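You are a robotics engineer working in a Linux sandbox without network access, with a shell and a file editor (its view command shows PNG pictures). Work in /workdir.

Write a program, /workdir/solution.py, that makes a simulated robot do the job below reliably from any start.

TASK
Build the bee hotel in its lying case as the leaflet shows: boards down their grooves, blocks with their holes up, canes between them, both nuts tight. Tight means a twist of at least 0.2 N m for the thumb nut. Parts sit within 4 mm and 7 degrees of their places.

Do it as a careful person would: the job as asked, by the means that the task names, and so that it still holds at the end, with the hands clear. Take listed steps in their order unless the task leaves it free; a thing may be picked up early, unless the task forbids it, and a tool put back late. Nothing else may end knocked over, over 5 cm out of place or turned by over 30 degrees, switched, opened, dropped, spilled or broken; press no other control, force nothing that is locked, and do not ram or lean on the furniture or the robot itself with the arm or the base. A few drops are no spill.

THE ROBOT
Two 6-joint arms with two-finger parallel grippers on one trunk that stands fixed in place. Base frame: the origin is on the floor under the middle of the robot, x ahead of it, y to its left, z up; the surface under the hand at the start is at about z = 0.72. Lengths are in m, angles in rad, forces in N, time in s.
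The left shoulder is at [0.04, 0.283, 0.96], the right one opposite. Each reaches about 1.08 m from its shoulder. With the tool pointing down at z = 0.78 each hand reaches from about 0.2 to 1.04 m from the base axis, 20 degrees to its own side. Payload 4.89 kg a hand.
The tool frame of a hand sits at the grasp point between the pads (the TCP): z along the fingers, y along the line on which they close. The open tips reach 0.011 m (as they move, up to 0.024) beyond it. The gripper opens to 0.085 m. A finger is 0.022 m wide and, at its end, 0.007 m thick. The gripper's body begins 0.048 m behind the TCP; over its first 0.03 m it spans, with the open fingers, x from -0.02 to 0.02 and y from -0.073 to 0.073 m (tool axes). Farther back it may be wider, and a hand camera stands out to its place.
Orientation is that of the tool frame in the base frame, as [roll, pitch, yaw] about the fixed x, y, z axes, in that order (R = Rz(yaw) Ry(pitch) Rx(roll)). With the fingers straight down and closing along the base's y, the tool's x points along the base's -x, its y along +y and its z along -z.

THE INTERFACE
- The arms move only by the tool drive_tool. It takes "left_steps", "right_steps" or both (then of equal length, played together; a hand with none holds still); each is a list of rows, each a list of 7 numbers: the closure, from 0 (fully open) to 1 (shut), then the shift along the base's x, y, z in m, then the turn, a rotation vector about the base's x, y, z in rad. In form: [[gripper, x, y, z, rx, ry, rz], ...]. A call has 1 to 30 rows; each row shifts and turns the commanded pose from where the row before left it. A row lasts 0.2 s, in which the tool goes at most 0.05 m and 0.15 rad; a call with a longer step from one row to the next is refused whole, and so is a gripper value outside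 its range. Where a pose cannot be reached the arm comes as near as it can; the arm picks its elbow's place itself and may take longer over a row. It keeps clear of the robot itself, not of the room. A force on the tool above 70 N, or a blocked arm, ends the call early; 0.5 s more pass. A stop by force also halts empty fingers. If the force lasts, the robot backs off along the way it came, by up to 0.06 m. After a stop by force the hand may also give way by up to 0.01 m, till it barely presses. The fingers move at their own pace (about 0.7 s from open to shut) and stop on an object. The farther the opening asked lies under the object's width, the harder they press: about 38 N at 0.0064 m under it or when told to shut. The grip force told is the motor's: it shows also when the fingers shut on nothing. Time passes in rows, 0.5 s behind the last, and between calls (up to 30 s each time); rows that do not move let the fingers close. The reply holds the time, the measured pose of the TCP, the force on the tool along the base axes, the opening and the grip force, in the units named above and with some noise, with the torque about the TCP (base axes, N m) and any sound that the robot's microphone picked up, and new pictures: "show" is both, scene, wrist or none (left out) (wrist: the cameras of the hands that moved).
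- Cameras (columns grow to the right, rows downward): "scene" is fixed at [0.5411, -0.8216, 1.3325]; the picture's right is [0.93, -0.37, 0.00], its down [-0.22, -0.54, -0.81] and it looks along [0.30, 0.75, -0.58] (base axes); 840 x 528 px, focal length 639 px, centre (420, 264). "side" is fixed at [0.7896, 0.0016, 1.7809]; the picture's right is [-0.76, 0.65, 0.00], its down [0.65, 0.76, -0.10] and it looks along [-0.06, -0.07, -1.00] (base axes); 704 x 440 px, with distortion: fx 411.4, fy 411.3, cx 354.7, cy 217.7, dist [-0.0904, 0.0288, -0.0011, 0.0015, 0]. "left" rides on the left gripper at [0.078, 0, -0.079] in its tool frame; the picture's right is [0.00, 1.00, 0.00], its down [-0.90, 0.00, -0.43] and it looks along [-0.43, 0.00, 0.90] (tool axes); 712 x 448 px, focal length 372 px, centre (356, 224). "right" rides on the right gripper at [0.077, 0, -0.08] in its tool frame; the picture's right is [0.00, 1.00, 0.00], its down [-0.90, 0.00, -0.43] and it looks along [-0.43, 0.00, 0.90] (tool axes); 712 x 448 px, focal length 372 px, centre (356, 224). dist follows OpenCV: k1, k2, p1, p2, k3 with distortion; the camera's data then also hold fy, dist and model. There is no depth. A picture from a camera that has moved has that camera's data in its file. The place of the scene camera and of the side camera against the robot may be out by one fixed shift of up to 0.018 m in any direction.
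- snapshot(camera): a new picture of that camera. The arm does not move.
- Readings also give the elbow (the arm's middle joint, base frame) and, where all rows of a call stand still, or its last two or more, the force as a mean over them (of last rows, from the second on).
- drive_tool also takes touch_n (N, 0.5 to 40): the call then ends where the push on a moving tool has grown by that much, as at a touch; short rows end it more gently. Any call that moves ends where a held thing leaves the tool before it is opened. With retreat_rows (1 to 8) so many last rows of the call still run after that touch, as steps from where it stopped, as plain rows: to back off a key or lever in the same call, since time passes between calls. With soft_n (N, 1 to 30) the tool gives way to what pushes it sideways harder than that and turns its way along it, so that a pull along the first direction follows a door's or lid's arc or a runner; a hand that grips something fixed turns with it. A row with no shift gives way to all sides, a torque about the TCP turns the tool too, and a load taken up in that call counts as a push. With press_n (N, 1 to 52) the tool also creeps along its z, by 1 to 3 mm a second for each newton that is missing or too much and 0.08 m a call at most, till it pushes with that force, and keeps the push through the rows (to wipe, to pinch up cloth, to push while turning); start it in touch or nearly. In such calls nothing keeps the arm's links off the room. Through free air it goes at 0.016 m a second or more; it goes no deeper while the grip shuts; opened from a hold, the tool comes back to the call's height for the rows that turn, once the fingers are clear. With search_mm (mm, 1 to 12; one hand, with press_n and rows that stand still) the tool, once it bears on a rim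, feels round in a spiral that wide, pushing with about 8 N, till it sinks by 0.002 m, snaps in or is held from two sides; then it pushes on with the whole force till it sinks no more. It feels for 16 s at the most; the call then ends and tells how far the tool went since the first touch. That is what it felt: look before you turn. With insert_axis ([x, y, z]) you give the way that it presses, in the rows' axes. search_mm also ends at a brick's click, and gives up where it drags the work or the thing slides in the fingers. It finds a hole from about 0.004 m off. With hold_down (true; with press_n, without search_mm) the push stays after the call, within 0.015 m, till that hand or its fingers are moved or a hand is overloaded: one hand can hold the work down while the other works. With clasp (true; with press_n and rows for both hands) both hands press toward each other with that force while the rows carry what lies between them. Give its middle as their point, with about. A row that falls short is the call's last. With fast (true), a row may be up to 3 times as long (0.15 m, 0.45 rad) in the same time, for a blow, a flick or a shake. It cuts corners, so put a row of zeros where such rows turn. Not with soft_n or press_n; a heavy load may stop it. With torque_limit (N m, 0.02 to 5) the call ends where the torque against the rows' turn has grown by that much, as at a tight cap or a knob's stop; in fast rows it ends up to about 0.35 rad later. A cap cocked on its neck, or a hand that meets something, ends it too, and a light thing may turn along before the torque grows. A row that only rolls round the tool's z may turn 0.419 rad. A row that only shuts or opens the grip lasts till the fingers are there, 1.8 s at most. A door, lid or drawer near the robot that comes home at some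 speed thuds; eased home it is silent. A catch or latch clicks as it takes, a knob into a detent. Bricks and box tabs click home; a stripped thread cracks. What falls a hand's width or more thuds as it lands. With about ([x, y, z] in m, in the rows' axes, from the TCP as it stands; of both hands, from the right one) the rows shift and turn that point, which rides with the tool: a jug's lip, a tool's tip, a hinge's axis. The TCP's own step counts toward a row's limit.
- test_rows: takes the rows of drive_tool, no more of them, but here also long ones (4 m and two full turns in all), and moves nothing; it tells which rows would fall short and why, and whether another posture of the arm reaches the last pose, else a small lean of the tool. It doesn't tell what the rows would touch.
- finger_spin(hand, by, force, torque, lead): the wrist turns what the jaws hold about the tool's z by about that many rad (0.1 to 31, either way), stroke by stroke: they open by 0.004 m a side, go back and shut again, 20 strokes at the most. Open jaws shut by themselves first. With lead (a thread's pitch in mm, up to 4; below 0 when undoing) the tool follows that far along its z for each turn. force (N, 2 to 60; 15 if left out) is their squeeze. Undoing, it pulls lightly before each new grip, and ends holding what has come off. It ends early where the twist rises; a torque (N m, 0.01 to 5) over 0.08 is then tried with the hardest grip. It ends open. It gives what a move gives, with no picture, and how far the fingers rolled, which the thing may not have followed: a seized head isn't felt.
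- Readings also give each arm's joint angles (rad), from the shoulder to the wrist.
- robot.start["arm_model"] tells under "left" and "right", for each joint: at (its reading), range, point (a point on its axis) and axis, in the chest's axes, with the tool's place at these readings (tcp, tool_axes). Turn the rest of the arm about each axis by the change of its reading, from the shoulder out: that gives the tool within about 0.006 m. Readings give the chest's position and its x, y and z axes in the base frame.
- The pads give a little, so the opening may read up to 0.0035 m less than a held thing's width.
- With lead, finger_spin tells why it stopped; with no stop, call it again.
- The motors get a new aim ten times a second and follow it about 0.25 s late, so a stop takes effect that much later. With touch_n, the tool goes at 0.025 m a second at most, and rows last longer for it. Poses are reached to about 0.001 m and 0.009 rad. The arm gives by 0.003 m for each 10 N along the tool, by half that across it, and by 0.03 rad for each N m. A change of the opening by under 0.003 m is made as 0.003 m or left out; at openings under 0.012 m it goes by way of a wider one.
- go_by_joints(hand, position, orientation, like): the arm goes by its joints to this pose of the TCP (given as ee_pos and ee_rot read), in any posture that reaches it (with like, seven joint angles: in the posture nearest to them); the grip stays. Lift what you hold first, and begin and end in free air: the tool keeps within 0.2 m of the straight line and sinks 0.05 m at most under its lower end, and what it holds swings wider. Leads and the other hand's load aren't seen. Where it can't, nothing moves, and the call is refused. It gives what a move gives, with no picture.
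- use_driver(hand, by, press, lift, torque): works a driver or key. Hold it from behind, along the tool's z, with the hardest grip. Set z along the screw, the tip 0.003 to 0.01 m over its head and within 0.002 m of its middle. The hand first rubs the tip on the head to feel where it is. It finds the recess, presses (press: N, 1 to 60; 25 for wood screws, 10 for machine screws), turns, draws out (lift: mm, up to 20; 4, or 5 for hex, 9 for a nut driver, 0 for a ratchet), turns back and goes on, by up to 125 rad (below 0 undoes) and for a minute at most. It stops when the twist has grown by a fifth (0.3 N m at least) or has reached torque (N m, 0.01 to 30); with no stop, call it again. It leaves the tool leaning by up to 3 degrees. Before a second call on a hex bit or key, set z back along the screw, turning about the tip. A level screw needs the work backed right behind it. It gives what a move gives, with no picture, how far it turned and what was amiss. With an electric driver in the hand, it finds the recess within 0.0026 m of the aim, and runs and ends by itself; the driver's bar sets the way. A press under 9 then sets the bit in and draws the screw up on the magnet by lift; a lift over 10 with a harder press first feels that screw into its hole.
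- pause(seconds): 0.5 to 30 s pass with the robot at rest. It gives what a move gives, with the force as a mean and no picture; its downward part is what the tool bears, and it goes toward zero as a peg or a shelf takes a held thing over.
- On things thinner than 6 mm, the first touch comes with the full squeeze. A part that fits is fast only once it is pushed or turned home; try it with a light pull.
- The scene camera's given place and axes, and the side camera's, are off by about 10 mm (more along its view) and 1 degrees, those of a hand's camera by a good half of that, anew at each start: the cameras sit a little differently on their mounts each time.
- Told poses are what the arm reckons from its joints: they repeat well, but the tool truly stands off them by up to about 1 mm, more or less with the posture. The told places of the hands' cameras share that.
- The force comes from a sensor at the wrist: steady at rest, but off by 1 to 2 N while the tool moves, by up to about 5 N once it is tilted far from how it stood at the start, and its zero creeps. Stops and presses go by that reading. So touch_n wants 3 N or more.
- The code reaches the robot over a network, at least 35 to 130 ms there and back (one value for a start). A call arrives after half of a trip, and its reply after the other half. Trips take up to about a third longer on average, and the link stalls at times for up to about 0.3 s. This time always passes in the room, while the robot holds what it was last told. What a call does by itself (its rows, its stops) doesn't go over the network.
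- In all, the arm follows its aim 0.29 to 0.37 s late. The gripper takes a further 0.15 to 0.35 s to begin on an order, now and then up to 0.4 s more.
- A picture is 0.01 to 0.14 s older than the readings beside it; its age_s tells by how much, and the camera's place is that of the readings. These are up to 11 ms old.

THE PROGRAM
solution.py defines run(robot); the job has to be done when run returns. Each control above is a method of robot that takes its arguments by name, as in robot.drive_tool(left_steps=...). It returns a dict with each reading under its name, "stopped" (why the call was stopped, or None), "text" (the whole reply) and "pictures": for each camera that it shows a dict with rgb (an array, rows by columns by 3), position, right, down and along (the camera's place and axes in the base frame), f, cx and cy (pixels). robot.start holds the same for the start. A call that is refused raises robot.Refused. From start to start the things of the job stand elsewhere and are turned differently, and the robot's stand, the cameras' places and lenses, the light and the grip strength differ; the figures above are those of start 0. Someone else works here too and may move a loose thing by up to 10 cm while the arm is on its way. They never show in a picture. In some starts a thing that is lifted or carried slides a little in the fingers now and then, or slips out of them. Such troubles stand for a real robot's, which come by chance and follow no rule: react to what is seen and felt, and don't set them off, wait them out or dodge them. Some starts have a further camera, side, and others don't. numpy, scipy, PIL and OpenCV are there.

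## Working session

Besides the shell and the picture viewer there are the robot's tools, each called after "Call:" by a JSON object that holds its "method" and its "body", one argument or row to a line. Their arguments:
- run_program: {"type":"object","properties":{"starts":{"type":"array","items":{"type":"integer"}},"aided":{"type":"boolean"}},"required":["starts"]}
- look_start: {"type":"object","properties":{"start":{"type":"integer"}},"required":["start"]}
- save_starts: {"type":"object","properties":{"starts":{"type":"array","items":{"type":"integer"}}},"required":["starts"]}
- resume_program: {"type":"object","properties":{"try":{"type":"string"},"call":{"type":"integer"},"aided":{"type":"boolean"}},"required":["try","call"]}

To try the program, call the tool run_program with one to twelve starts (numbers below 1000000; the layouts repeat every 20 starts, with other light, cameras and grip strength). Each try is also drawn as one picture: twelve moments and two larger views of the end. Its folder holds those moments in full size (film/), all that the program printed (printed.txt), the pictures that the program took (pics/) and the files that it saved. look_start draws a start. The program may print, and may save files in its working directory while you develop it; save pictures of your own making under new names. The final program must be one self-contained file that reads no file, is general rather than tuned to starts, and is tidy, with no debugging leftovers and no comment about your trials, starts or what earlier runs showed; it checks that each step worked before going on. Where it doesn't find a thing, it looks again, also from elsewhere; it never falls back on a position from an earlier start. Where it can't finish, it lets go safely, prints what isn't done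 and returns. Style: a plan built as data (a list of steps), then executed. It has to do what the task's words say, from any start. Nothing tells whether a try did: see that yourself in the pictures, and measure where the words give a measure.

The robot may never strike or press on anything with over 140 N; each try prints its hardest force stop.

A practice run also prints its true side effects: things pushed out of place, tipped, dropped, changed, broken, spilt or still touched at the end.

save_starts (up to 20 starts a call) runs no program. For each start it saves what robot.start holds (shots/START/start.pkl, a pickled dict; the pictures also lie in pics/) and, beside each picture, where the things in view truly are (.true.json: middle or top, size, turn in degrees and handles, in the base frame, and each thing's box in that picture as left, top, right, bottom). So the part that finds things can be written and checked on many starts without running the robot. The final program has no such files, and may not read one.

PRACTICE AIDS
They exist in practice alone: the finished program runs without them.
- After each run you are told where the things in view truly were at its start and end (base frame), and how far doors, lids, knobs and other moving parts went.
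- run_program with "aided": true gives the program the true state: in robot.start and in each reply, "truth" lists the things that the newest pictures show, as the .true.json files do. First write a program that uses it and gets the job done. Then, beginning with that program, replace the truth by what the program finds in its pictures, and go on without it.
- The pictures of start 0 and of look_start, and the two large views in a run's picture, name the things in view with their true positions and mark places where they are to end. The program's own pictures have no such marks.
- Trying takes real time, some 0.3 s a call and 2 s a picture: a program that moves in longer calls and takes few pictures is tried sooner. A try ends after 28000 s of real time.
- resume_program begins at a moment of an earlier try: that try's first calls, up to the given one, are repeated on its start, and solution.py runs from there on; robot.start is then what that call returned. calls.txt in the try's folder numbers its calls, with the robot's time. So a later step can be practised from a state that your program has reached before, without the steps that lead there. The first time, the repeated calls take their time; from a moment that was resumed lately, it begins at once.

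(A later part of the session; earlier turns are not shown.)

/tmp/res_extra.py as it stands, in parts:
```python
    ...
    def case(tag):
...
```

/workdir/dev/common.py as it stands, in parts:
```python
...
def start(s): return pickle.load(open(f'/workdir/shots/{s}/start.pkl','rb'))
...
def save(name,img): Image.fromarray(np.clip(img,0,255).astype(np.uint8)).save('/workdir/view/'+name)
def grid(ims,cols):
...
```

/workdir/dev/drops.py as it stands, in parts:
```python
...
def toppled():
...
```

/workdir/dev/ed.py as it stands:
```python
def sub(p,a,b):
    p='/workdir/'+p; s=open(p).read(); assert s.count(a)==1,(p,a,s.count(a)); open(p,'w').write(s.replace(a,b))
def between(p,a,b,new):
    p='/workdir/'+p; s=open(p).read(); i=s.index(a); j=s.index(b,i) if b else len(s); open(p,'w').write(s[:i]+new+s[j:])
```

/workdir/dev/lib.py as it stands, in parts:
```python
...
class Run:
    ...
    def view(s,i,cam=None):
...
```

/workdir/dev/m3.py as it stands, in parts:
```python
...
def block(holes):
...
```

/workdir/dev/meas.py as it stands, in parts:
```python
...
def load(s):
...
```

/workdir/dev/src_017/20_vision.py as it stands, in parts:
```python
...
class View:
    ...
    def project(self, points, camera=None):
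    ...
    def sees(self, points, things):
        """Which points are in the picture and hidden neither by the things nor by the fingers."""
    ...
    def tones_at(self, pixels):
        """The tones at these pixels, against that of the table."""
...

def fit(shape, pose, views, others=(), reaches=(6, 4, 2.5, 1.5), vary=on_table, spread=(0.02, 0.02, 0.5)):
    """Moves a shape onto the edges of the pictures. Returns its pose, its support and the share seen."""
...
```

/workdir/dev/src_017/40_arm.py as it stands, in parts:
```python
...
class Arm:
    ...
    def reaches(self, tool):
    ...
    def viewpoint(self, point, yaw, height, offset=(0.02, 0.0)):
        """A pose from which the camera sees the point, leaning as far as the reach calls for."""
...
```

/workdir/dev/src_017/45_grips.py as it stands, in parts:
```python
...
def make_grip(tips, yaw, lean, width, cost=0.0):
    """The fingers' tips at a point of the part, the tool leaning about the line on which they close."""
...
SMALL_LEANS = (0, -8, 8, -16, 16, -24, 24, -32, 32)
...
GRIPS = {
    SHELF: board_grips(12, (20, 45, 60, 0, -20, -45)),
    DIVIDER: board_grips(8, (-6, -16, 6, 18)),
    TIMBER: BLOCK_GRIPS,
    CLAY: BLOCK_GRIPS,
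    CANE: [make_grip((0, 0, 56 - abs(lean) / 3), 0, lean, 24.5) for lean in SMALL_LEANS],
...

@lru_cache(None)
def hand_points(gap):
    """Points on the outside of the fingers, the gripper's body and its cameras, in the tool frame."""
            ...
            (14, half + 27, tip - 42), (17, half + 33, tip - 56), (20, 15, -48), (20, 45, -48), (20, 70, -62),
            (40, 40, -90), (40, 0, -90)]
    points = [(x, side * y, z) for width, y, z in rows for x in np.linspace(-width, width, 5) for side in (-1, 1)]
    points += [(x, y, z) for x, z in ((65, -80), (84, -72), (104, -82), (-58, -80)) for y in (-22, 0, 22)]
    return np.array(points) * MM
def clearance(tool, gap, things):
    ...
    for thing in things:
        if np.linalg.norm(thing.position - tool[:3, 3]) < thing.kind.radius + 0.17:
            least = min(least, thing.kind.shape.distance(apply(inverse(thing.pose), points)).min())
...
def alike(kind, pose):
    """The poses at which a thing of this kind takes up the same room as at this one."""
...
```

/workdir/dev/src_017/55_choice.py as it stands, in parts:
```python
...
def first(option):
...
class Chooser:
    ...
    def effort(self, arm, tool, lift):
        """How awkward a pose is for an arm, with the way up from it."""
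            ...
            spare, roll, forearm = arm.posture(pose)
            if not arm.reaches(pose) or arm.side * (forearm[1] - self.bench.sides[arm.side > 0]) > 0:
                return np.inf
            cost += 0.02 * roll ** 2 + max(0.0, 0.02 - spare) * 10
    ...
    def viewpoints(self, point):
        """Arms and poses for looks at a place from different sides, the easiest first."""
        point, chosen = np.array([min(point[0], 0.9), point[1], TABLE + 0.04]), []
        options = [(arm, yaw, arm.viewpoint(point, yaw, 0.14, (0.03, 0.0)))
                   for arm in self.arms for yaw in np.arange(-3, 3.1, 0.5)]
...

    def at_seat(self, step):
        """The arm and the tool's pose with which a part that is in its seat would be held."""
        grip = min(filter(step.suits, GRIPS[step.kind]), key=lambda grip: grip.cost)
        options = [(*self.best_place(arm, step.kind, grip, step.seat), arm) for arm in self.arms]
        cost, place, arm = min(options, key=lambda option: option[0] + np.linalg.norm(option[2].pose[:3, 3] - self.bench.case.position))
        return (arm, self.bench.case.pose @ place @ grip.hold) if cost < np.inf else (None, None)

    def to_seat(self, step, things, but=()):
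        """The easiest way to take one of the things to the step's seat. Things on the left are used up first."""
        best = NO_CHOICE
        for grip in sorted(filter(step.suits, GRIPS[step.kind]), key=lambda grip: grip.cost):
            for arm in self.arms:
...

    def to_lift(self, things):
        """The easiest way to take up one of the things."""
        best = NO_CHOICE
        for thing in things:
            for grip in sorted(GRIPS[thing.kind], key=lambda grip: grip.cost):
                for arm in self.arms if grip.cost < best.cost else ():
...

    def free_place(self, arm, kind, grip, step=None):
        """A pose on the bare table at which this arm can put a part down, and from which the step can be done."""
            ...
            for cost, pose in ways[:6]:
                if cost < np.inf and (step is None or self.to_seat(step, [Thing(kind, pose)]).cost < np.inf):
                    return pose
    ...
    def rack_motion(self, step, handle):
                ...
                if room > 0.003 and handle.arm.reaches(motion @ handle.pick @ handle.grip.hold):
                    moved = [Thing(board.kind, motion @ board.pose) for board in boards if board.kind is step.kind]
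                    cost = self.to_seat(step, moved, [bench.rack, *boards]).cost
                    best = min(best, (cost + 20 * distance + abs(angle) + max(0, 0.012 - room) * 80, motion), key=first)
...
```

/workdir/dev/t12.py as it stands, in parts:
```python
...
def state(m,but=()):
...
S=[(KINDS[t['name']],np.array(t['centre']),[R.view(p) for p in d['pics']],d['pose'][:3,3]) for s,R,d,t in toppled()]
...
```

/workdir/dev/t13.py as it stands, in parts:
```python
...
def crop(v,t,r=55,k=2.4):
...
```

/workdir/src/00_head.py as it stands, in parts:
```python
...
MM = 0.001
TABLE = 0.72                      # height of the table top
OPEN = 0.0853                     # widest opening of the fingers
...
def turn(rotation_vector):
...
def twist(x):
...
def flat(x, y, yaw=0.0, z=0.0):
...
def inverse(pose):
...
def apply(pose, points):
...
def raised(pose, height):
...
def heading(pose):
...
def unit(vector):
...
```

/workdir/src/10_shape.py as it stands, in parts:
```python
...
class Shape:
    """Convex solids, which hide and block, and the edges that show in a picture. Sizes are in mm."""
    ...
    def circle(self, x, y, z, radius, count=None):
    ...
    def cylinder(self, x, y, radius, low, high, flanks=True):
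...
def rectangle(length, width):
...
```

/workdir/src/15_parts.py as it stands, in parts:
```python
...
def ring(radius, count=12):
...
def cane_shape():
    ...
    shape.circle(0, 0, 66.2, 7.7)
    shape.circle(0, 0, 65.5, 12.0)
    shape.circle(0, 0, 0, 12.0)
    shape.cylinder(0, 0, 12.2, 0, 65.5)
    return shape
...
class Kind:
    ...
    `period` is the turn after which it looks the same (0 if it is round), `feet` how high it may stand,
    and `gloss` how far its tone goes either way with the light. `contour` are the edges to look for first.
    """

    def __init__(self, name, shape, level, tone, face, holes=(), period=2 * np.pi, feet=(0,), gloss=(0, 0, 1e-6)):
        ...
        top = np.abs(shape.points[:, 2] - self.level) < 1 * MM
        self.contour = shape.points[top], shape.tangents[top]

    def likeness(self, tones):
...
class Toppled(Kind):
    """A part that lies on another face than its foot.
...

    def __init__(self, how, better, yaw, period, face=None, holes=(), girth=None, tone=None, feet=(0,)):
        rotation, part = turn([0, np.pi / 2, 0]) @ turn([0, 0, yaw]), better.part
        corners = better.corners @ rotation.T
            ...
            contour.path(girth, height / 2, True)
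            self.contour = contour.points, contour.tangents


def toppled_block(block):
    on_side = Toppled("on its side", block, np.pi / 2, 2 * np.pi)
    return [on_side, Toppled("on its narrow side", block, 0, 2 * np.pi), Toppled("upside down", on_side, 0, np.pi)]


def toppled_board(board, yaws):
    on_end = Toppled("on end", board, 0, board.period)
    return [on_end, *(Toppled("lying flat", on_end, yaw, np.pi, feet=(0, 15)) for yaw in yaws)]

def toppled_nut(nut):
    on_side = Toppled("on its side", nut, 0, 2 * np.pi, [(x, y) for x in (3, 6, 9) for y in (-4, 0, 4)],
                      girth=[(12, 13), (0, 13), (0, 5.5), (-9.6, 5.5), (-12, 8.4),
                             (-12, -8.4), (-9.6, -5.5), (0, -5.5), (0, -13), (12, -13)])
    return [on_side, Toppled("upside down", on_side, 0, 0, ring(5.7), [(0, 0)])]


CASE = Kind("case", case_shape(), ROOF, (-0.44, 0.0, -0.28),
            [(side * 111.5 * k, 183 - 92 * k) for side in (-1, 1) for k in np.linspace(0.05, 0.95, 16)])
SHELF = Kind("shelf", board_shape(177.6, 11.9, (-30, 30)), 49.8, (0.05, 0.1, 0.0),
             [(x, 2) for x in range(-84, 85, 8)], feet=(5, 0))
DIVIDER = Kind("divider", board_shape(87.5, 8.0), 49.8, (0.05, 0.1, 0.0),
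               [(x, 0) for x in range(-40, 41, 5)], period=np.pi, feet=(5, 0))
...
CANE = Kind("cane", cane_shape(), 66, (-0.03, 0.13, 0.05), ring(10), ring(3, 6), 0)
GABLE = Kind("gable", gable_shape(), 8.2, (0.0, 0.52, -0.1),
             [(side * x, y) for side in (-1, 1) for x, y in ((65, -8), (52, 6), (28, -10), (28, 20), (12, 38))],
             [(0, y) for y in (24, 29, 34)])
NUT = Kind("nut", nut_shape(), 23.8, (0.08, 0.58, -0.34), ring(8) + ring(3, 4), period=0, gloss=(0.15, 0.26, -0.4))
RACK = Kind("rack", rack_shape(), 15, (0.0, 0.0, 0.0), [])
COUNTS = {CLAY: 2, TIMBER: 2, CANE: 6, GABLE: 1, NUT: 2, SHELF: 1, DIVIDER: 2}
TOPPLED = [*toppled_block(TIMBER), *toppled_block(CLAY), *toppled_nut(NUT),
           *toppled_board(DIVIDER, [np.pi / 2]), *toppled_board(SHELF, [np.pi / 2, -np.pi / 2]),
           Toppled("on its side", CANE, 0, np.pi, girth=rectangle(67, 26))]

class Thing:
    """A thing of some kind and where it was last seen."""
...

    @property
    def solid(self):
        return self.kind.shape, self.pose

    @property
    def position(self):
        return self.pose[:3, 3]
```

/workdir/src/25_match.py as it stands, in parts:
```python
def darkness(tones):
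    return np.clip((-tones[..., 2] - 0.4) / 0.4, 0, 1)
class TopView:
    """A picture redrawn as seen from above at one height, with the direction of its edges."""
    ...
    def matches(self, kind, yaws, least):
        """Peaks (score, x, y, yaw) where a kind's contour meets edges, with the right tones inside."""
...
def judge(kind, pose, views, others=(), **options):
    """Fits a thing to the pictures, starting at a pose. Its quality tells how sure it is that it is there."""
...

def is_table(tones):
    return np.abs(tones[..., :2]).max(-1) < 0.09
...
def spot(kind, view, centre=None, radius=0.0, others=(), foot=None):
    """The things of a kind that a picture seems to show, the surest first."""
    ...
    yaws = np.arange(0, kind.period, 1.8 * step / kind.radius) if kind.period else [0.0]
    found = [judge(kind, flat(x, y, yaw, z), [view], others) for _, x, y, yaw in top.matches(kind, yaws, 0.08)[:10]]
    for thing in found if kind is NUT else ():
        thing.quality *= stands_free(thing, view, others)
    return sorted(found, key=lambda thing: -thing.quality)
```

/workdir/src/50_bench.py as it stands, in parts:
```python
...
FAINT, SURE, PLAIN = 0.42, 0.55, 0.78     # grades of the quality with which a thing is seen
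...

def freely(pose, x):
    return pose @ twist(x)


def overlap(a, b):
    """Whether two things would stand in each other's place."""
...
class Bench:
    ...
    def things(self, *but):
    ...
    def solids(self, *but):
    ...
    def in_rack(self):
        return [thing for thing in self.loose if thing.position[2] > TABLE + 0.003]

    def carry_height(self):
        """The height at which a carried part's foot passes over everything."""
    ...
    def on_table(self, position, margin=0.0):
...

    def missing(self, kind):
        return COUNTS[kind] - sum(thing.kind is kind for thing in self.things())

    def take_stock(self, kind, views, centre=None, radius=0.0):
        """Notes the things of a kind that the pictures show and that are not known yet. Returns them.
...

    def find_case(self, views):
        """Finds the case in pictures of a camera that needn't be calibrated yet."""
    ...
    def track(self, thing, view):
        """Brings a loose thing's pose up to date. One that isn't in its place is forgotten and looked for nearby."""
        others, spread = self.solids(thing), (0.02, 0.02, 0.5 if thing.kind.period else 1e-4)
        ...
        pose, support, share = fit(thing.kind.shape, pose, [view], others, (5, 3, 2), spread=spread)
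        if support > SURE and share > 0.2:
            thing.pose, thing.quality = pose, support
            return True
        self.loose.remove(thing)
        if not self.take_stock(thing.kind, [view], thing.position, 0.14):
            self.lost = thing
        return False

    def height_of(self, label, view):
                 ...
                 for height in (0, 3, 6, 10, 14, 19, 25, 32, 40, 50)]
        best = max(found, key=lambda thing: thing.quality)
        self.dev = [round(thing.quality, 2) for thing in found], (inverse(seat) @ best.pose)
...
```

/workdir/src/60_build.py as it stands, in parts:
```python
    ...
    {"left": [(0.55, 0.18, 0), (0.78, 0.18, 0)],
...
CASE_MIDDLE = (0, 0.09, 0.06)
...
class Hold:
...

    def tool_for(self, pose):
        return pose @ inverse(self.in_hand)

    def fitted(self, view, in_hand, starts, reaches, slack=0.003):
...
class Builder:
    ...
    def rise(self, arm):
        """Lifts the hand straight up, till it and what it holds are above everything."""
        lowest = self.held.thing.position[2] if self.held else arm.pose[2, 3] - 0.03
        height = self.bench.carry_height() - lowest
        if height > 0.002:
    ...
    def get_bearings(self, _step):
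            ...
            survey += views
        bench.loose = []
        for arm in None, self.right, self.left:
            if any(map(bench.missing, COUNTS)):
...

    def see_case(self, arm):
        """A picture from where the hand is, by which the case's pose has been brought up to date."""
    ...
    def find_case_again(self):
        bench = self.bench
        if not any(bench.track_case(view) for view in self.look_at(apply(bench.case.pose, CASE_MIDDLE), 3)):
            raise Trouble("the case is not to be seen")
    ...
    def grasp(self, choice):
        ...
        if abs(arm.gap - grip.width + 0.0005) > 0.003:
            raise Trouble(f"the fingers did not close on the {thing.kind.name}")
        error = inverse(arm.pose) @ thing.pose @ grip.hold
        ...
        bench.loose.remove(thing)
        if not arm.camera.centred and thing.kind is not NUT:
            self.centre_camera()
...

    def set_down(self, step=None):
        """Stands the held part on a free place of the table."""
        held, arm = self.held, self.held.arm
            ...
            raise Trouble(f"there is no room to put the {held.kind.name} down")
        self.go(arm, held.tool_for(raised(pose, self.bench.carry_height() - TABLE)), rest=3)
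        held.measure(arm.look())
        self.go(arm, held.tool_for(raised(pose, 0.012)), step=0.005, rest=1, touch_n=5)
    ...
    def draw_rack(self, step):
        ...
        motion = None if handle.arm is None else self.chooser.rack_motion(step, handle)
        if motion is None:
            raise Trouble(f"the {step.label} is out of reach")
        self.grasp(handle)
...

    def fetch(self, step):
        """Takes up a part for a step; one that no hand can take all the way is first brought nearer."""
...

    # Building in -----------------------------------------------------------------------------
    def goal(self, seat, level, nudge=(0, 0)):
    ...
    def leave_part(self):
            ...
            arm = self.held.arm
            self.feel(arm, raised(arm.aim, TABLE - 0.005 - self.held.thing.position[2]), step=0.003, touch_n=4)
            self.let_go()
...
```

```bash
cd /workdir/dev; cat > /tmp/e3.py <<'EOF'
from ed import *
sub('src/15_parts.py','''girth=None, tone=None, feet=(0,)):
        rotation, part = turn([0, np.pi / 2, 0]) @ turn([0, 0, yaw]), better.part''','''girth=None, tone=None, feet=(0,), slope=0):
        rotation, part = turn([0, np.radians(90 - slope), 0]) @ turn([0, 0, yaw]), better.part''')
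between('src/15_parts.py','def toppled_block','def toppled_board','''def toppled_block(block):
    on_side = Toppled("on its side", block, np.pi / 2, 2 * np.pi)
    return [on_side, Toppled("on its narrow side", block, 0, 2 * np.pi),
            Toppled("upside down", on_side, 0, np.pi, list(block.holes[:, 1::-1] / MM))]


''')
between('src/15_parts.py','def toppled_nut','CASE = Kind','''def toppled_nut(nut):
    face = [(x, y) for x in (1, 4, 7) for y in (-4, 0, 4)]
    girth = [(12, 13), (0, 13), (0, 5.5), (-9.6, 5.5), (-12, 8.4), (-12, -8.4), (-9.6, -5.5), (0, -5.5), (0, -13), (12, -13)]
    on_rim = Toppled("on its rim", nut, 0, 2 * np.pi, face, girth=girth)
    return [on_rim, Toppled("on its side", nut, 0, 2 * np.pi, face, girth=girth, slope=19),
            Toppled("upside down", on_rim, 0, 0, ring(5.7), [(0, 0)], tone=(0.0, 0.4, -0.05))]


''')
sub('src/15_parts.py','girth=rectangle(67, 26))','girth=rectangle(67, 26), tone=(-0.03, 0.17, 0.05))')
sub('src/50_bench.py','''def freely(pose, x):
    return pose @ twist(x)


''','')
sub('src/20_vision.py','''def fit(shape, pose,''','''def freely(pose, x):
    return pose @ twist(x)


def fit(shape, pose,''')
sub('src/25_match.py','''def is_table(tones):''','''def agreed(kind, pose, views, others):
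    """A thing fitted to pictures from several sides, with the mean quality of those in which it is in sight."""
    views = [view for view in views if view.sees(apply(pose, kind.face), others).mean() > 0.6]
    if not views:
        return Thing(kind, pose, np.nan)
    poses = [fit(kind.shape, pose, views, others)[0]]
    if isinstance(kind, Toppled) and len(views) > 1:      # it may rest on something
        poses.append(fit(kind.shape, poses[0], views, others, vary=freely, spread=[0.01] * 3 + [0.1] * 3)[0])
    qualities = [np.mean([judge(kind, pose, [view], others, reaches=(3, 2, 1.5)).quality for view in views]) - doubt
                 for pose, doubt in zip(poses, (0.0, 0.06))]
    return Thing(kind, poses[np.argmax(qualities)], max(qualities) - 0.1 * (len(views) == 1))


def is_table(tones):''')
EOF
PYTHONPATH=. python /tmp/e3.py; cat > t15.py <<'EOF'
from t12 import *
TR=[d['truth'] for s,R,d,t in toppled()]+[[],[]]
for i in [int(a) for a in sys.argv[1:]] or range(len(S)):
    part,c,V,p=S[i]; b=state(V[0].m); tr=[t for t in TR[i] if KINDS.get(t['name']) is part]
    ok=lambda t:not TR[i] or any(np.linalg.norm(np.array(x['centre'][:2])-t.position[:2])<.03*(1+(t.kind is GABLE)) and x['tilt']<20 for x in TR[i] if KINDS.get(x['name']) is t.kind)
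    b.loose=[t for t in b.loose if ok(t)]; O=b.solids(); t0=time.time(); J=[]
    for k in [part]+[k for k in TOPPLED if k.part is part]:
        J+=[agreed(k,t.pose,V,O) for v in V for f in k.feet for t in spot(k,v,p,.14,O,f)[:3] if t.quality>.3]
    J=sorted((t for t in J if t.quality>0 and not any(overlap(t,o) for o in b.things(b.rack))),key=lambda t:-t.quality)
    here=[t for t in J if np.linalg.norm(t.position[:2]-c[:2])<.008]; kinds=list(dict.fromkeys(t.kind for t in here))
    false=[t for t in J if all(np.linalg.norm(t.position[:2]-np.array(x[:2]))>.008 for x in [c]+[x['centre'] for x in tr]) ]
    d=lambda t:f'{t.kind.name[len(part.name):]} {t.quality:.2f}'
    print(i,part.name,'|',' /'.join(d(next(t for t in here if t.kind is k)) for k in kinds),here and f'z{(here[0].position[2]-TABLE)*1e3:.0f} tilt{np.degrees(np.arccos(min(1,here[0].pose[2,2]))):.0f} e{np.linalg.norm(here[0].position[:2]-c[:2])*1e3:.0f}','| false',false and d(false[0])+f' {min(np.linalg.norm(false[0].position[:2]-np.array(x[:2])) for x in [c]+[x["centre"] for x in tr])*1e3:.0f}mm',f'{time.time()-t0:.0f}s',flush=True)
EOF
python t15.py
```

```text
0 cane |  on its side 0.74 z0 tilt0 e2 | false  on its side 0.44 35mm 3s
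1 cane |  on its side 0.75 z0 tilt0 e1 | false  on its side 0.29 18mm 3s
2 divider |  lying flat 0.79 z0 tilt0 e1 | false  lying flat 0.56 71mm 12s
3 cane |  on its side 0.45 z0 tilt0 e5 | false  on its side 0.52 121mm 3s
4 shelf |  lying flat 0.85 / lying flat 0.71 z15 tilt0 e1 | false  lying flat 0.68 30mm 24s
5 cane |  on its side 0.77 z0 tilt0 e1 | false  on its side 0.35 64mm 3s
6 cane |  on its side 0.71 z0 tilt0 e1 | false  on its side 0.37 72mm 3s
7 cane |  on its side 0.70 z7 tilt12 e4 | false  on its side 0.33 102mm 2s
8 cane |  on its side 0.70 z0 tilt0 e2 | false  on its side 0.33 102mm 2s
9 divider |  lying flat 0.84 z0 tilt0 e1 | false  lying flat 0.73 78mm 13s
10 cane |  on its side 0.52 z0 tilt0 e6 | false  on its side 0.53 128mm 3s
11 nut |  upside down 0.86 / 0.59 / on its side 0.50 / on its rim 0.49 z0 tilt0 e1 | false  on its side 0.27 90mm 4s
12 cane |  on its side 0.76 z0 tilt0 e1 | false  on its side 0.50 19mm 3s
13 cane |  on its side 0.82 z0 tilt0 e1 | false [] 3s
14 cane |  on its side 0.60 z0 tilt0 e2 | false [] 3s
15 cane |  on its side 0.78 z0 tilt0 e1 | false [] 3s
16 divider |  lying flat 0.84 / 0.33 z16 tilt9 e1 | false  lying flat 0.62 29mm 14s
17 nut |  upside down 0.63 / 0.47 / on its side 0.37 / on its rim 0.33 z0 tilt0 e1 | false  0.20 128mm 1s
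18 clay block |  on its narrow side 0.75 / on its side 0.57 / upside down 0.55 z0 tilt0 e1 | false  0.62 11mm 11s
19 cane |  on its side 0.71 z-0 tilt4 e1 | false  on its side 0.24 90mm 3s
20 cane |  on its side 0.75 z0 tilt2 e1 | false [] 2s
21 cane |  on its side 0.77 z0 tilt0 e0 | false  on its side 0.29 123mm 2s
22 cane |  on its side 0.76 z0 tilt0 e1 | false  on its side 0.32 20mm 2s
23 timber block |  on its narrow side 0.74 / upside down 0.58 / on its side 0.46 z0 tilt0 e1 | false  upside down 0.48 10mm 10s
24 cane |  on its side 0.74 z0 tilt0 e1 | false  on its side 0.24 121mm 3s
25 cane |  on its side 0.53 z-1 tilt10 e1 | false  on its side 0.32 35mm 3s
26 cane |  on its side 0.77 z0 tilt0 e1 | false  on its side 0.11 23mm 2s
27 cane |  on its side 0.68 z-1 tilt5 e3 | false [] 2s
28 nut |  0.47 / on its rim 0.44 / on its side 0.40 / upside down 0.22 z0 tilt0 e7 | false [] 3s
29 nut |  [] | false  0.36 17mm 2s
```

```bash
cd /workdir/dev; cat > t16.py <<'EOF'
from t13 import *
part,c,V,p=S[28]
for k in [k for k in TOPPLED if k.part is NUT][:2]:
  for v in V:
    top=TopView(v,TABLE+.013,.0016,p,.15); M=top.matches(k,np.arange(0,6.28,.16),.03)[:4]
    print(k.name,[(round(float(s),2),round((x-c[0])*1e3),round((y-c[1])*1e3),round(np.degrees(w))) for s,x,y,w in M],[(round(t.quality,2),round(np.degrees(heading(t.pose)))) for t in spot(k,v,p,.14)[:3]])
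k=[k for k in TOPPLED if k.name=='nut on its side'][0]; print(agreed(k,flat(.666,-.004,1.9,TABLE),V,[]).quality)
ims=[]
for i in 9,25,3:
    part,c,V,p=S[i]; k=[k for k in TOPPLED if k.part is part][-1]
    F=[t for v in V for f in k.feet for t in spot(k,v,p,.14,(),f)[:3]]; J=[agreed(k,t.pose,V,()) for t in F]
    t=max((t for t in J if t.quality>0 and (np.linalg.norm(t.position[:2]-c[:2])>.05)==(i==9)),key=lambda t:t.quality); print(i,t.quality,t.position,[round(judge(k,t.pose,[v]).quality,2) for v in V])
    ims+=[crop(v,t,75) for v in V]
save('a.png',grid(ims,3))
EOF
python t16.py
```

```text
nut on its rim [(0.38, -1, 2, 174), (0.13, 44, -104, 330), (0.13, 61, -107, 83), (0.07, -19, -49, 174)] [(np.float64(0.46), 7), (np.float64(0.25), -33), (np.float64(0.21), 49)]
nut on its rim [(0.45, 1, 0, 284), (0.07, 28, -18, 321), (0.05, -15, 29, 110), (0.05, 1, 33, 275)] [(np.float64(0.32), -77)]
nut on its rim [(0.45, 1, 0, 18), (0.11, 33, -109, 73), (0.09, 60, -109, 101), (0.07, 10, -27, 284)] [(np.float64(0.4), -167), (np.float64(0.19), 167), (np.float64(0.19), 26)]
nut on its side [(0.38, -1, 2, 174), (0.13, 44, -104, 330), (0.13, 61, -107, 83), (0.07, -19, -49, 174)] [(np.float64(0.44), -172), (np.float64(0.22), 155), (np.float64(0.21), -32)]
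nut on its side [(0.45, 1, 0, 284), (0.07, 28, -18, 321), (0.05, -15, 29, 110), (0.05, 1, 33, 275)] [(np.float64(0.3), -73)]
nut on its side [(0.45, 1, 0, 18), (0.11, 33, -109, 73), (0.09, 60, -109, 101), (0.07, 10, -27, 284)] [(np.float64(0.34), 19), (np.float64(0.21), -23), (np.float64(0.16), 17)]
0.7548787391176179
9 0.5977697063648297 [0.874 0.202 0.72 ] [np.float64(0.4), np.float64(0.53), np.float64(0.51)]
25 0.5256119864452489 [0.594 0.054 0.719] [np.float64(0.58), np.float64(0.55), np.float64(0.6)]
3 0.44852660929832733 [0.664 0.169 0.72 ] [0.0, np.float64(0.46), np.float64(0.44)]
```

View /workdir/view/a.png

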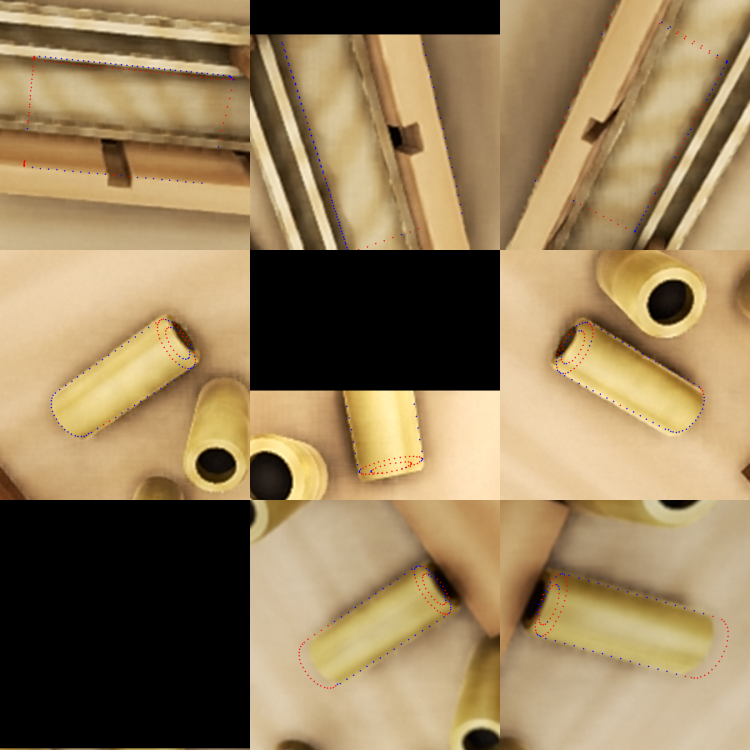

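```bash
cd /workdir/dev; cat > /tmp/e4.py <<'EOF'
from ed import *
sub('src/15_parts.py','''        self.contour = shape.points[top], shape.tangents[top]
''','''        self.contour, self.doubts = (shape.points[top], shape.tangents[top]), [np.eye(4)]
''')
sub('src/15_parts.py','''`contour` are the edges to look for first.
''','''`contour` are the edges to look for
    first, and `doubts` the shifts and turns by which they may mislead.
''')
sub('src/15_parts.py','''            self.contour = contour.points, contour.tangents
''','''            self.contour = contour.points, contour.tangents
            self.doubts = ([flat(x * MM, 0, yaw) for x in (-9, -4.5, 0, 4.5, 9) for yaw in (0, np.pi)] if length > 2 * width
                           else [flat(0, 0, yaw) for yaw in np.arange(0, 6.28, np.pi / 8)])
''')
sub('src/25_match.py','''    found = [judge(kind, flat(x, y, yaw, z), [view], others) for _, x, y, yaw in top.matches(kind, yaws, 0.08)[:10]]
''','''    found = [max((judge(kind, flat(x, y, yaw, z) @ doubt, [view], others) for doubt in kind.doubts), key=quality_of)
             for _, x, y, yaw in top.matches(kind, yaws, 0.08)[:4 if kind.part is not kind else 10]]
''')
sub('src/25_match.py','''    return sorted(found, key=lambda thing: -thing.quality)''','''    return sorted(found, key=quality_of, reverse=True)''')
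sub('src/25_match.py','''def darkness(tones):''','''def quality_of(thing):
    return thing.quality


def darkness(tones):''')
EOF
PYTHONPATH=. python /tmp/e4.py; python t15.py 3 10 14 25 27 28; cat > t17.py <<'EOF'
from t13 import *
k=TOPPLED[-1]
for i,(part,c,V,p) in enumerate(S):
    if part is CANE:
        t=max((agreed(k,flat(*c[:2],y,TABLE),V,()) for y in np.arange(0,3.14,.2)),key=lambda t:np.nan_to_num(t.quality)); out=[]
        for s in 1,-1:
            e=apply(t.pose,[s*.0335,0,.0125]); n=s*t.pose[:3,0]
            out.append([round(float(v.tones_at(v.project(e[None]))[0,2]),1) for v in V if unit(v.pose()[:3,3]-e)@n>.2 and v.sees(e[None],[]).all()])
        if t.quality>.6: print(i,out,end='; ')
EOF
python t17.py
```

```text
3 cane |  on its side 0.65 z0 tilt0 e1 | false  on its side 0.43 122mm 5s
10 cane |  on its side 0.72 z0 tilt0 e2 | false  on its side 0.60 128mm 5s
14 cane |  on its side 0.61 z0 tilt0 e1 | false  on its side 0.25 26mm 4s
25 cane |  on its side 0.73 z0 tilt0 e1 | false  on its side 0.40 41mm 4s
27 cane |  on its side 0.72 z0 tilt0 e2 | false [] 3s
28 nut |  on its side 0.76 / on its rim 0.57 / 0.47 / upside down 0.22 z0 tilt0 e2 | false [] 5s
0 [[], []]; 1 [[], [-1.7]]; 3 [[-2.0, -1.9], []]; 5 [[], []]; 6 [[-1.6], []]; 7 [[], []]; 8 [[], []]; 10 [[-1.8, -1.9], []]; 12 [[-1.1], []]; 13 [[], []]; 15 [[], [-1.5]]; 19 [[], []]; 20 [[-1.8], []]; 21 [[-1.1], []]; 22 [[], []]; 24 [[], [-1.4]]; 25 [[-1.2, -1.1], []]; 26 [[], []]; 27 [[], [-1.0, -1.0]]; 
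```

```bash
cd /workdir; for f in runs/01[68]_start*/log.txt; do echo -n "$(grep -m1 get_bearings $f | sed -E 's/^\[ *([0-9]+).*/\1/'):$(awk '/get_bearings/{exit} /take_stock/{n++} END{print n}' $f) "; done; echo; grep -h -B1 "slipped" runs/01[568]_start*/log.txt | grep -v TROUBLE | grep -v "^--" | sed -E 's/ e \(.*part/ part/' | cut -c1-200; for k in nut cane "timber block" "clay block" divider shelf gable; do echo -n "$k: "; grep -h "track $k True" runs/01[68]_start*/log.txt | sed -E 's/.*True q([0-9.]+).*/\1/' | sort -n | head -6 | tr '\n' ' '; echo; done; python - <<'EOF'
import pickle
s=pickle.load(open('/workdir/shots/0/start.pkl','rb')); print(s['arm_model']['left']['point'], s['arm_model']['left']['range'])
EOF
```

```text
42:7 42:7 45:8 47:9 42:7 42:7 42:7 42:7 48:10 46:9 42:7 42:7 42:7 42:7 42:7 53:8 42:7 42:7 42:7 42:7 42:7 42:7 42:7 42:7 
[ 603 1087.5]   r n4  (588.4 -30.4 789.9) part (-40.8 -136.9 31.1)(0 -5 2220) stopped in row 4 (right hand): the held thing left the tool; the commanded pose is now the measured one
[ 299  516.6]   l n2  (750.4 120.3 885.0) part (-171.2 21.6 85.6)(2 4 1457) 
[ 242  423.8]   l n12  (766.1 90.5 885.5) part (-209.7 52.6 85.6)(8 4 916) heard: thud / stopped in row 4 (left hand): the held thing left the tool; the commanded pose is now the measured one
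[  73  162.7]   l n4  (893.7 293.4 807.0) part (-342.3 162.4 35.6)(1 0 41) stopped in row 4 (left hand): the held thing left the tool; the commanded pose is now the measured one
[ 181  331.2]   r n4  (878.3 -246.4 823.1) part (190.4 214.3 30.3)(-0 -0 -1388) stopped in row 4 (right hand): the held thing left the tool; the commanded pose is now the measured one
[ 366  589.5]   r n11  (527.8 -368.6 840.4) part (241.6 -68.1 86.3)(3 1 -5) stopped in row 1 (right hand): the held thing left the tool; the commanded pose is now the measured one
[ 442  862.4]   l n4  (653.4 348.4 785.3) part (-482.6 51.6 29.6)(1 5 2711) stopped in row 4 (left hand): the held thing left the tool; the commanded pose is now the measured one
[ 464  959.6]   l n4  (760.1 258.4 784.6) part (8.3 -345.0 29.8)(1 2 2421) stopped in row 4 (left hand): the held thing left the tool; the commanded pose is now the measured one
nut: 0.57 0.76 0.77 0.77 0.77 0.78 
cane: 0.61 0.65 0.67 0.67 0.67 0.67 
timber block: 0.62 0.63 0.66 0.67 0.68 0.69 
clay block: 0.70 0.72 0.76 0.77 0.79 0.79 
divider: 0.71 0.72 0.74 0.75 0.76 0.77 
shelf: 0.64 0.66 0.69 0.70 0.71 0.71 
gable: 0.82 0.82 0.83 0.84 0.84 0.84 
[[0.06, 0.42, 0.0], [0.0401, 0.2834, 0.0], [0.0401, 0.2834, 0.0], [0.1255, 0.4034, 0.4196], [0.4929, 0.3499, 0.2938], [0.4746, 0.2242, 0.2938], [0.5735, 0.2099, 0.1936]] [[-2.96706, 2.96706], [-1.65806, 1.95477], [0.0, 0.0], [0.03491, 2.86234], [-1.15192, 4.76475], [-2.96706, 2.96706], [-3.05433, 3.05433]]
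```

```bash
cd /workdir/dev; cat > t18.py <<'EOF'
from t12 import *
V=[]
for s in 224,225,227,228,230:
    R=Run(f'018_start{s}')
    for i,m in enumerate(R.meta):
        if 'grasp' in m['by'] or 'visit/grasp' in m['by']:
            c=[p for k,p in m['loose'] if k=='cane' and np.linalg.norm(p[:2,3]-m['tool'][:2,3])<.012]
            if c and len(V)<200 and i%2: V.append((R.view(i),c[0],m['tool'][2,3]<.83))
for r0,r1,r2 in (12,12.2,12),(12,12.45,12),(12,12.7,12),(12.3,12.5,12.3),(12.3,12.7,12.3),(11.7,12.5,12.3),(12,12.9,12):
    s=Shape(2.0); s.circle(0,0,66.2,7.7); s.circle(0,0,65.5,r0); s.circle(0,0,0,r2); s.cylinder(0,0,r1,0,65.5); q={0:[],1:[]}
    for v,p,near in V: q[int(near)].append(fit(s,p,[v],(),(4,3,2))[1])
    print(r0,r1,r2,[(len(x),np.round(np.mean(x),3),np.round(min(x),2)) for x in q.values()])
EOF
python t18.py
```

```text
12 12.2 12 [(16, np.float64(0.782), np.float64(0.71)), (17, np.float64(0.718), np.float64(0.65))]
12 12.45 12 [(16, np.float64(0.809), np.float64(0.74)), (17, np.float64(0.755), np.float64(0.69))]
12 12.7 12 [(16, np.float64(0.793), np.float64(0.73)), (17, np.float64(0.709), np.float64(0.67))]
12.3 12.5 12.3 [(16, np.float64(0.803), np.float64(0.75)), (17, np.float64(0.718), np.float64(0.66))]
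12.3 12.7 12.3 [(16, np.float64(0.786), np.float64(0.72)), (17, np.float64(0.674), np.float64(0.62))]
11.7 12.5 12.3 [(16, np.float64(0.835), np.float64(0.76)), (17, np.float64(0.772), np.float64(0.73))]
12 12.9 12 [(16, np.float64(0.754), np.float64(0.68)), (17, np.float64(0.607), np.float64(0.54))]
```

```bash
cd /workdir/dev; cat > /tmp/e5.py <<'EOF'
from ed import *
sub('src/15_parts.py','''    shape.circle(0, 0, 65.5, 12.0)
    shape.circle(0, 0, 0, 12.0)
    shape.cylinder(0, 0, 12.2, 0, 65.5)''','''    shape.circle(0, 0, 65.5, 11.7)
    shape.circle(0, 0, 0, 12.3)
    shape.cylinder(0, 0, 12.45, 0, 65.5)''')
# ---- grips
sub('src/45_grips.py','''@lru_cache(None)
def hand_points''','''def toppled_grip(kind, yaw, lean):
    """A grip across a toppled part's middle, deep enough to hold but clear of the table before and after a turn."""
    length, width, height = kind.size
    low = 1.5 + 11 * np.sin(np.radians(abs(lean)))
    return make_grip((max(-3.7, 9 - length / 2) * (lean > 40), 0, max(low, height - 20)), yaw, lean, width - 0.4)


GRIPS.update({kind: [toppled_grip(kind, yaw, lean) for yaw in (0, np.pi) for lean in SMALL_LEANS] for kind in TOPPLED})
TURNING_GRIPS = {kind: [toppled_grip(kind, 0, 48)] for kind in TOPPLED}


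@lru_cache(None)
def hand_points''')
sub('src/45_grips.py','''            (40, 40, -90), (40, 0, -90)]''','''            (40, 40, -90), (40, 0, -90), (40, 20, -115), (40, 20, -140)]''')
sub('src/45_grips.py','''((65, -80), (84, -72), (104, -82), (-58, -80))''','''((65, -80), (84, -72), (104, -82), (104, -122), (-58, -80))''')
sub('src/45_grips.py','thing.kind.radius + 0.17:','thing.kind.radius + 0.21:')
# ---- bench
sub('src/50_bench.py','''RISES =''','''NEAR = 0.14                               # how far from its place a part that went missing is looked for first
RISES =''')
sub('src/50_bench.py','''        return [thing for thing in self.loose if thing.position[2] > TABLE + 0.003]''','''        return [thing for thing in self.loose if thing.kind in (SHELF, DIVIDER) and thing.position[2] > TABLE + 0.003]''')
between('src/50_bench.py','    def missing(self','    def find_case','''    def missing(self, part):
        return COUNTS[part] - sum(thing.kind.part is part for thing in self.things())

    def could_be(self, thing):
        """Whether what seems to be seen is a part that is missing, in a place that is free."""
        return (thing.quality > FAINT and self.missing(thing.kind.part) and self.on_table(thing.position, -0.03)
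                and not any(overlap(thing, other) for other in self.things(self.rack)))

    def note(self, thing, least):
        """Notes a part that is seen with a quality over `least`; a fainter one is kept as a hint."""
        if self.could_be(thing):
            (self.loose if thing.quality > least else self.hints).append(thing)
            if thing.kind is SHELF and thing.quality > least and self.rack is None:
                self.rack = Thing(RACK, thing.pose)

    def next_hint(self):
        """Takes the best of the hints off the list and returns its place, or None."""
        hints = sorted(filter(self.could_be, self.hints), key=quality_of, reverse=True)
        self.hints = [hint for hint in hints if np.linalg.norm(hint.position - hints[0].position) > 0.03]
        return hints[0].position if hints else None

    def take_stock(self, views):
        """Notes the upright parts in some pictures. One without holes has to be seen twice, or else plainly."""
        for kind in filter(self.missing, COUNTS):
            sightings = [spot(kind, view, others=self.solids()) for view in views]
            for thing in sorted(sum(sightings, []), key=quality_of, reverse=True):
                witnesses = sum(any(other.quality > SURE and np.linalg.norm(other.position - thing.position) < 0.006
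                                    for other in found) for found in sightings)
                self.note(thing, SURE if witnesses > 1 or len(kind.holes) else PLAIN)

    def review(self, views, place):
        """Notes anew the parts near a place, toppled or not, from pictures of several sides. Returns the new ones."""
        for thing in list(self.loose):
            if (np.linalg.norm(thing.position - place) < NEAR
                    and agreed(thing.kind, thing.pose, views, self.solids(thing)).quality < SURE + 0.08):
                self.loose.remove(thing)
        known, others = list(self.loose), self.solids()
        found = [agreed(kind, thing.pose, views, others) for kind in (*COUNTS, *TOPPLED) if self.missing(kind.part)
                 for view in views for foot in kind.feet
                 for thing in spot(kind, view, place, NEAR, others, foot)[:3] if thing.quality > 0.3]
        for thing in sorted(filter(self.could_be, found), key=quality_of, reverse=True):
            on_rails = thing.kind in TOPPLED and self.rack and overlap(thing, self.rack)
            self.note(thing, PLAIN if on_rails else SURE)
        return [thing for thing in self.loose if thing not in known]

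''')
sub('src/50_bench.py','''One that isn't in its place is forgotten and looked for nearby."""''','''One that isn't in its place counts as lost."""''')
sub('src/50_bench.py','''        if support > SURE and share > 0.2:
            thing.pose, thing.quality = pose, support
            return True
        self.loose.remove(thing)
        if not self.take_stock(thing.kind, [view], thing.position, 0.14):
            self.lost = thing
        return False
''','''        if support > SURE + 0.1 * (thing.kind is NUT) and share > 0.2:
            thing.pose, thing.quality = pose, support
            return True
        self.lose(thing)
        return False

    def lose(self, thing):
        self.loose = [other for other in self.loose if other is not thing]
        self.lost = thing
''')
sub('src/50_bench.py','key=lambda thing: thing.quality)','key=quality_of)')
# ---- chooser
sub('src/55_choice.py','''            if not arm.reaches(pose) or arm.side * (forearm[1] - self.bench.sides[arm.side > 0]) > 0:
''','''            if (not arm.reaches(pose) or forearm[2] < TABLE + 0.155
                    or arm.side * (forearm[1] - self.bench.sides[arm.side > 0]) > 0):
''')
sub('src/55_choice.py','''        options = [(arm, yaw, arm.viewpoint(point, yaw, 0.14, (0.03, 0.0)))''','''        height = max(0.14, self.bench.carry_height() - point[2] + 0.03)
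        options = [(arm, yaw, arm.viewpoint(point, yaw, height, (0.03, 0.0)))''')
between('src/55_choice.py','    def at_seat','    def to_seat','''    def at_seat(self, step):
        """The arm and the tool's pose with which a part that is in its seat is reached best."""
        options = [(np.inf, None, None)]
        for grip in filter(step.suits, GRIPS[step.kind]):
            for pose in alike(step.kind, self.bench.case.pose @ step.seat):
                for arm in self.arms:
                    away = np.linalg.norm(arm.pose[:3, 3] - pose[:3, 3])
                    options.append((grip.cost + away + self.effort(arm, pose @ grip.hold, 0.06), arm, pose @ grip.hold))
        return min(options, key=first)[1:]

''')
sub('src/55_choice.py','''    def to_lift(self, things):
        """The easiest way to take up one of the things."""''','''    def to_lift(self, things, grips=GRIPS):
        """The easiest way to take up one of the things with one of these grips."""''')
sub('src/55_choice.py','sorted(GRIPS[thing.kind], key','sorted(grips[thing.kind], key')
sub('src/55_choice.py','''    def free_place(self''','''    def next_move(self, step, things):
        """The easiest way to take one of the things on: to its seat or, if all are toppled, into a quarter turn."""
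        upright = [thing for thing in things if thing.kind is step.kind]
        return self.to_seat(step, upright) if upright else self.to_lift(things, TURNING_GRIPS)

    def free_place(self''')
sub('src/55_choice.py','self.to_seat(step, [Thing(kind, pose)]).cost < np.inf','self.next_move(step, [Thing(kind, pose)]).arm')
sub('src/55_choice.py','''                if cost < np.inf and (step is None or self.next_move(step, [Thing(kind, pose)]).arm):''','''                if cost < np.inf and (step is None or self.next_move(step, [Thing(kind, pose)]).arm):''')
# ---- builder
between('src/60_build.py','        bench.loose = []\n','    def see_case','''        bench.take_stock(survey)
        for arm in self.right, self.left:
            if any(map(bench.missing, COUNTS)):
                bench.take_stock(self.scan(arm, LOOKOUTS[1]))
        for place in islice(iter_hints(bench), 3):
            self.look_around(place)

    def look_at(self, point):
        """Pictures of a place from up to three sides, one after the other."""
        for arm, pose in self.chooser.viewpoints(point)[:3]:
            arm.opening = OPEN
            yield self.visit(arm, pose)

    def look_around(self, place):
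        return self.bench.review(list(self.look_at(place)), place)

    def likely_places(self, part):
        """Where to look for a part: where one got lost, then wherever pictures of the whole table hint at one."""
        bench = self.bench
        lost, bench.lost, bench.hints = bench.lost, None, []
        if lost:
            yield lost.position
            yield from bench.hinted_places(2)
        kinds = [kind for kind in (part, *TOPPLED) if kind.part is part]
        for lookouts in LOOKOUTS[::-1]:
            for arm in self.arms[::-1]:
                bench.hints = [thing for view in self.scan(arm, lookouts) for kind in kinds
                               for thing in spot(kind, view, others=bench.solids()) if thing.quality > SURE]
                yield from bench.hinted_places(2)

    def search(self, part):
        for place in self.likely_places(part):
            if any(thing.kind.part is part for thing in self.look_around(place)):
                return
        raise Trouble(f"no {part.name} is to be seen")

''')
sub('src/60_build.py','islice(iter_hints(bench), 3)','bench.hinted_places(3)')
between('src/50_bench.py','    def next_hint','    def take_stock','''    def hinted_places(self, count):
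        """Takes the hints off the list one by one, the best first, and gives their places."""
        for _ in range(count):
            hints = sorted(filter(self.could_be, self.hints), key=quality_of, reverse=True)
            if hints:
                self.hints = [hint for hint in hints if np.linalg.norm(hint.position - hints[0].position) > 0.03]
                yield hints[0].position

''')
sub('src/60_build.py','''self.look_at(apply(bench.case.pose, CASE_MIDDLE), 3))''','''self.look_at(apply(bench.case.pose, CASE_MIDDLE)))''')
sub('src/60_build.py','''        lowest = self.held.thing.position[2] if self.held else arm.pose[2, 3] - 0.03
''','''        lowest = self.held.lowest if self.held else arm.pose[2, 3] - 0.03
''')
sub('src/60_build.py','TABLE - 0.005 - self.held.thing.position[2]','TABLE - 0.005 - self.held.lowest')
sub('src/60_build.py','''    def tool_for(self, pose):
        return pose @ inverse(self.in_hand)
''','''    @property
    def lowest(self):
        return apply(self.thing.pose, self.kind.corners)[:, 2].min()

    def tool_for(self, pose):
        return pose @ inverse(self.in_hand)

    def turned(self):
        """This hold on a toppled part, as one on what it is after a quarter turn."""
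        grip = self.grip._replace(hold=inverse(self.kind.to_better) @ self.grip.hold)
        return Hold(self.arm, self.kind.better, grip, self.in_hand @ self.kind.to_better)
''')
sub('src/60_build.py','''            raise Trouble(f"the fingers did not close on the {thing.kind.name}")''','''            bench.lose(thing)
            raise Trouble(f"the fingers did not close on the {thing.kind.name}")''')
sub('src/60_build.py','''        if not arm.camera.centred and thing.kind is not NUT:''','''        if not arm.camera.centred and thing.kind not in (NUT, *TOPPLED):''')
sub('src/60_build.py','''    def set_down(self, step=None):
        """Stands the held part on a free place of the table."""''','''    def set_down(self, step=None, swing=0.0):
        """Stands the held part on a free place of the table, carrying it higher by the room it needs to swing."""''')
sub('src/60_build.py','''        self.go(arm, held.tool_for(raised(pose, self.bench.carry_height() - TABLE)), rest=3)
''','''        over = held.tool_for(raised(pose, self.bench.carry_height() - TABLE))
        self.go(arm, *([raised(arm.aim, swing), raised(over, swing / 2)] if swing else []), over, rest=3)
''')
between('src/60_build.py','    def fetch(self','    # Building in','''    def turn_up(self, step):
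        """Gives the toppled part in the hand a quarter turn toward upright, and puts it down so."""
        swing, self.held = self.held.kind.radius, self.held.turned()
        self.set_down(step, swing)

    def fetch(self, step):
        """Takes up a part for a step. One that is toppled is first stood up, one out of reach brought nearer."""
        for _ in range(10):
            things = [thing for thing in self.bench.loose if thing.kind.part is step.kind]
            things = [thing for thing in things if overlap(thing, self.bench.case)] or things
            if self.bench.lost or not things:
                self.search((self.bench.lost or step).kind.part)
                continue
            move = self.chooser.next_move(step, things)
            choice = move if move.arm else self.chooser.to_lift(things)
            if choice.arm is None:
                self.draw_rack(step)
                continue
            self.grasp(choice)
            self.rise(choice.arm)
            if choice is not move:
                self.set_down(step)
            elif choice.thing.kind in TOPPLED:
                self.turn_up(step)
            else:
                return choice.place
        raise Trouble(f"no hand can bring the {step.label} to its place")

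''')
sub('src/60_build.py','''        if motion is None:
            raise''','''        if motion is None:
            raise''')
sub('src/55_choice.py','if board.kind is step.kind]\n                    cost','if board.kind is step.kind]\n                    cost')
EOF
PYTHONPATH=. python /tmp/e5.py; cat t2.py
```

```text
from lib import *
import sys
class R: pass
def world(s):
    r=R(); r.start=start(s); r.start.setdefault('stopped',None); B=Builder(r); tr=[tthing(t) for t in truth(s)]; b=B.bench
    b.case=[t for t in tr if t.kind is CASE][0]; b.loose=[t for t in tr if t.kind is not CASE]; W=pickle.load(open('/workdir/dev/worlds.pkl','rb'))[s]; b.sides=list(W['sides']); b.loose+=[Thing(NUT,p) for p in W['nut']]
    b.rack=Thing(RACK,[t for t in tr if t.kind is SHELF][0].pose); return B
if __name__=='__main__':
  for s in (map(int,sys.argv[1:]) if sys.argv[1:] else range(20)):
    B=world(s); b=B.bench; C=B.chooser; out=[]; t0=time.time()
    for step in PLAN:
        for k in range(3):
            th=[t for t in b.loose if t.kind is step.kind]
            if not th: break
            c=C.to_seat(step,th)
            if c.arm:
                b.loose.remove(c.thing); b.built[step.label]=Thing(step.kind,c.place)
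                if c.grip.lean: out.append(f'{step.kind.name[:4]}:{c.arm.name[0]}{np.degrees(c.grip.lean):.0f}')
                break
            c=C.to_lift(th)
            if c.arm:
                b.loose.remove(c.thing); p=C.free_place(c.arm,step.kind,c.grip,step); out.append(f'{step.kind.name[:4]}:RELAY{c.arm.name[0]}{np.degrees(c.grip.lean):.0f}'+(str(p[:2,3].round(2)) if p is not None else 'NONE'))
                if p is not None: b.loose.append(Thing(step.kind,p))
            else:
                h=C.to_lift([x for x in b.in_rack() if x.kind is not step.kind]); m=C.rack_motion(step,h) if h.arm else None
                if m is None: out.append(f'{step.label} STUCK {h.arm}'); break
                mid=apply(b.rack.pose,(0,-.024,0)); out.append(f'DRAG{np.linalg.norm(apply(m,mid)-mid)*1e3:.0f}/{np.degrees(heading(m)):.0f}')
                for t in [b.rack,*b.in_rack()]: t.pose=m@t.pose
    print(s,' '.join(out),f'{time.time()-t0:.0f}s',flush=True)
```

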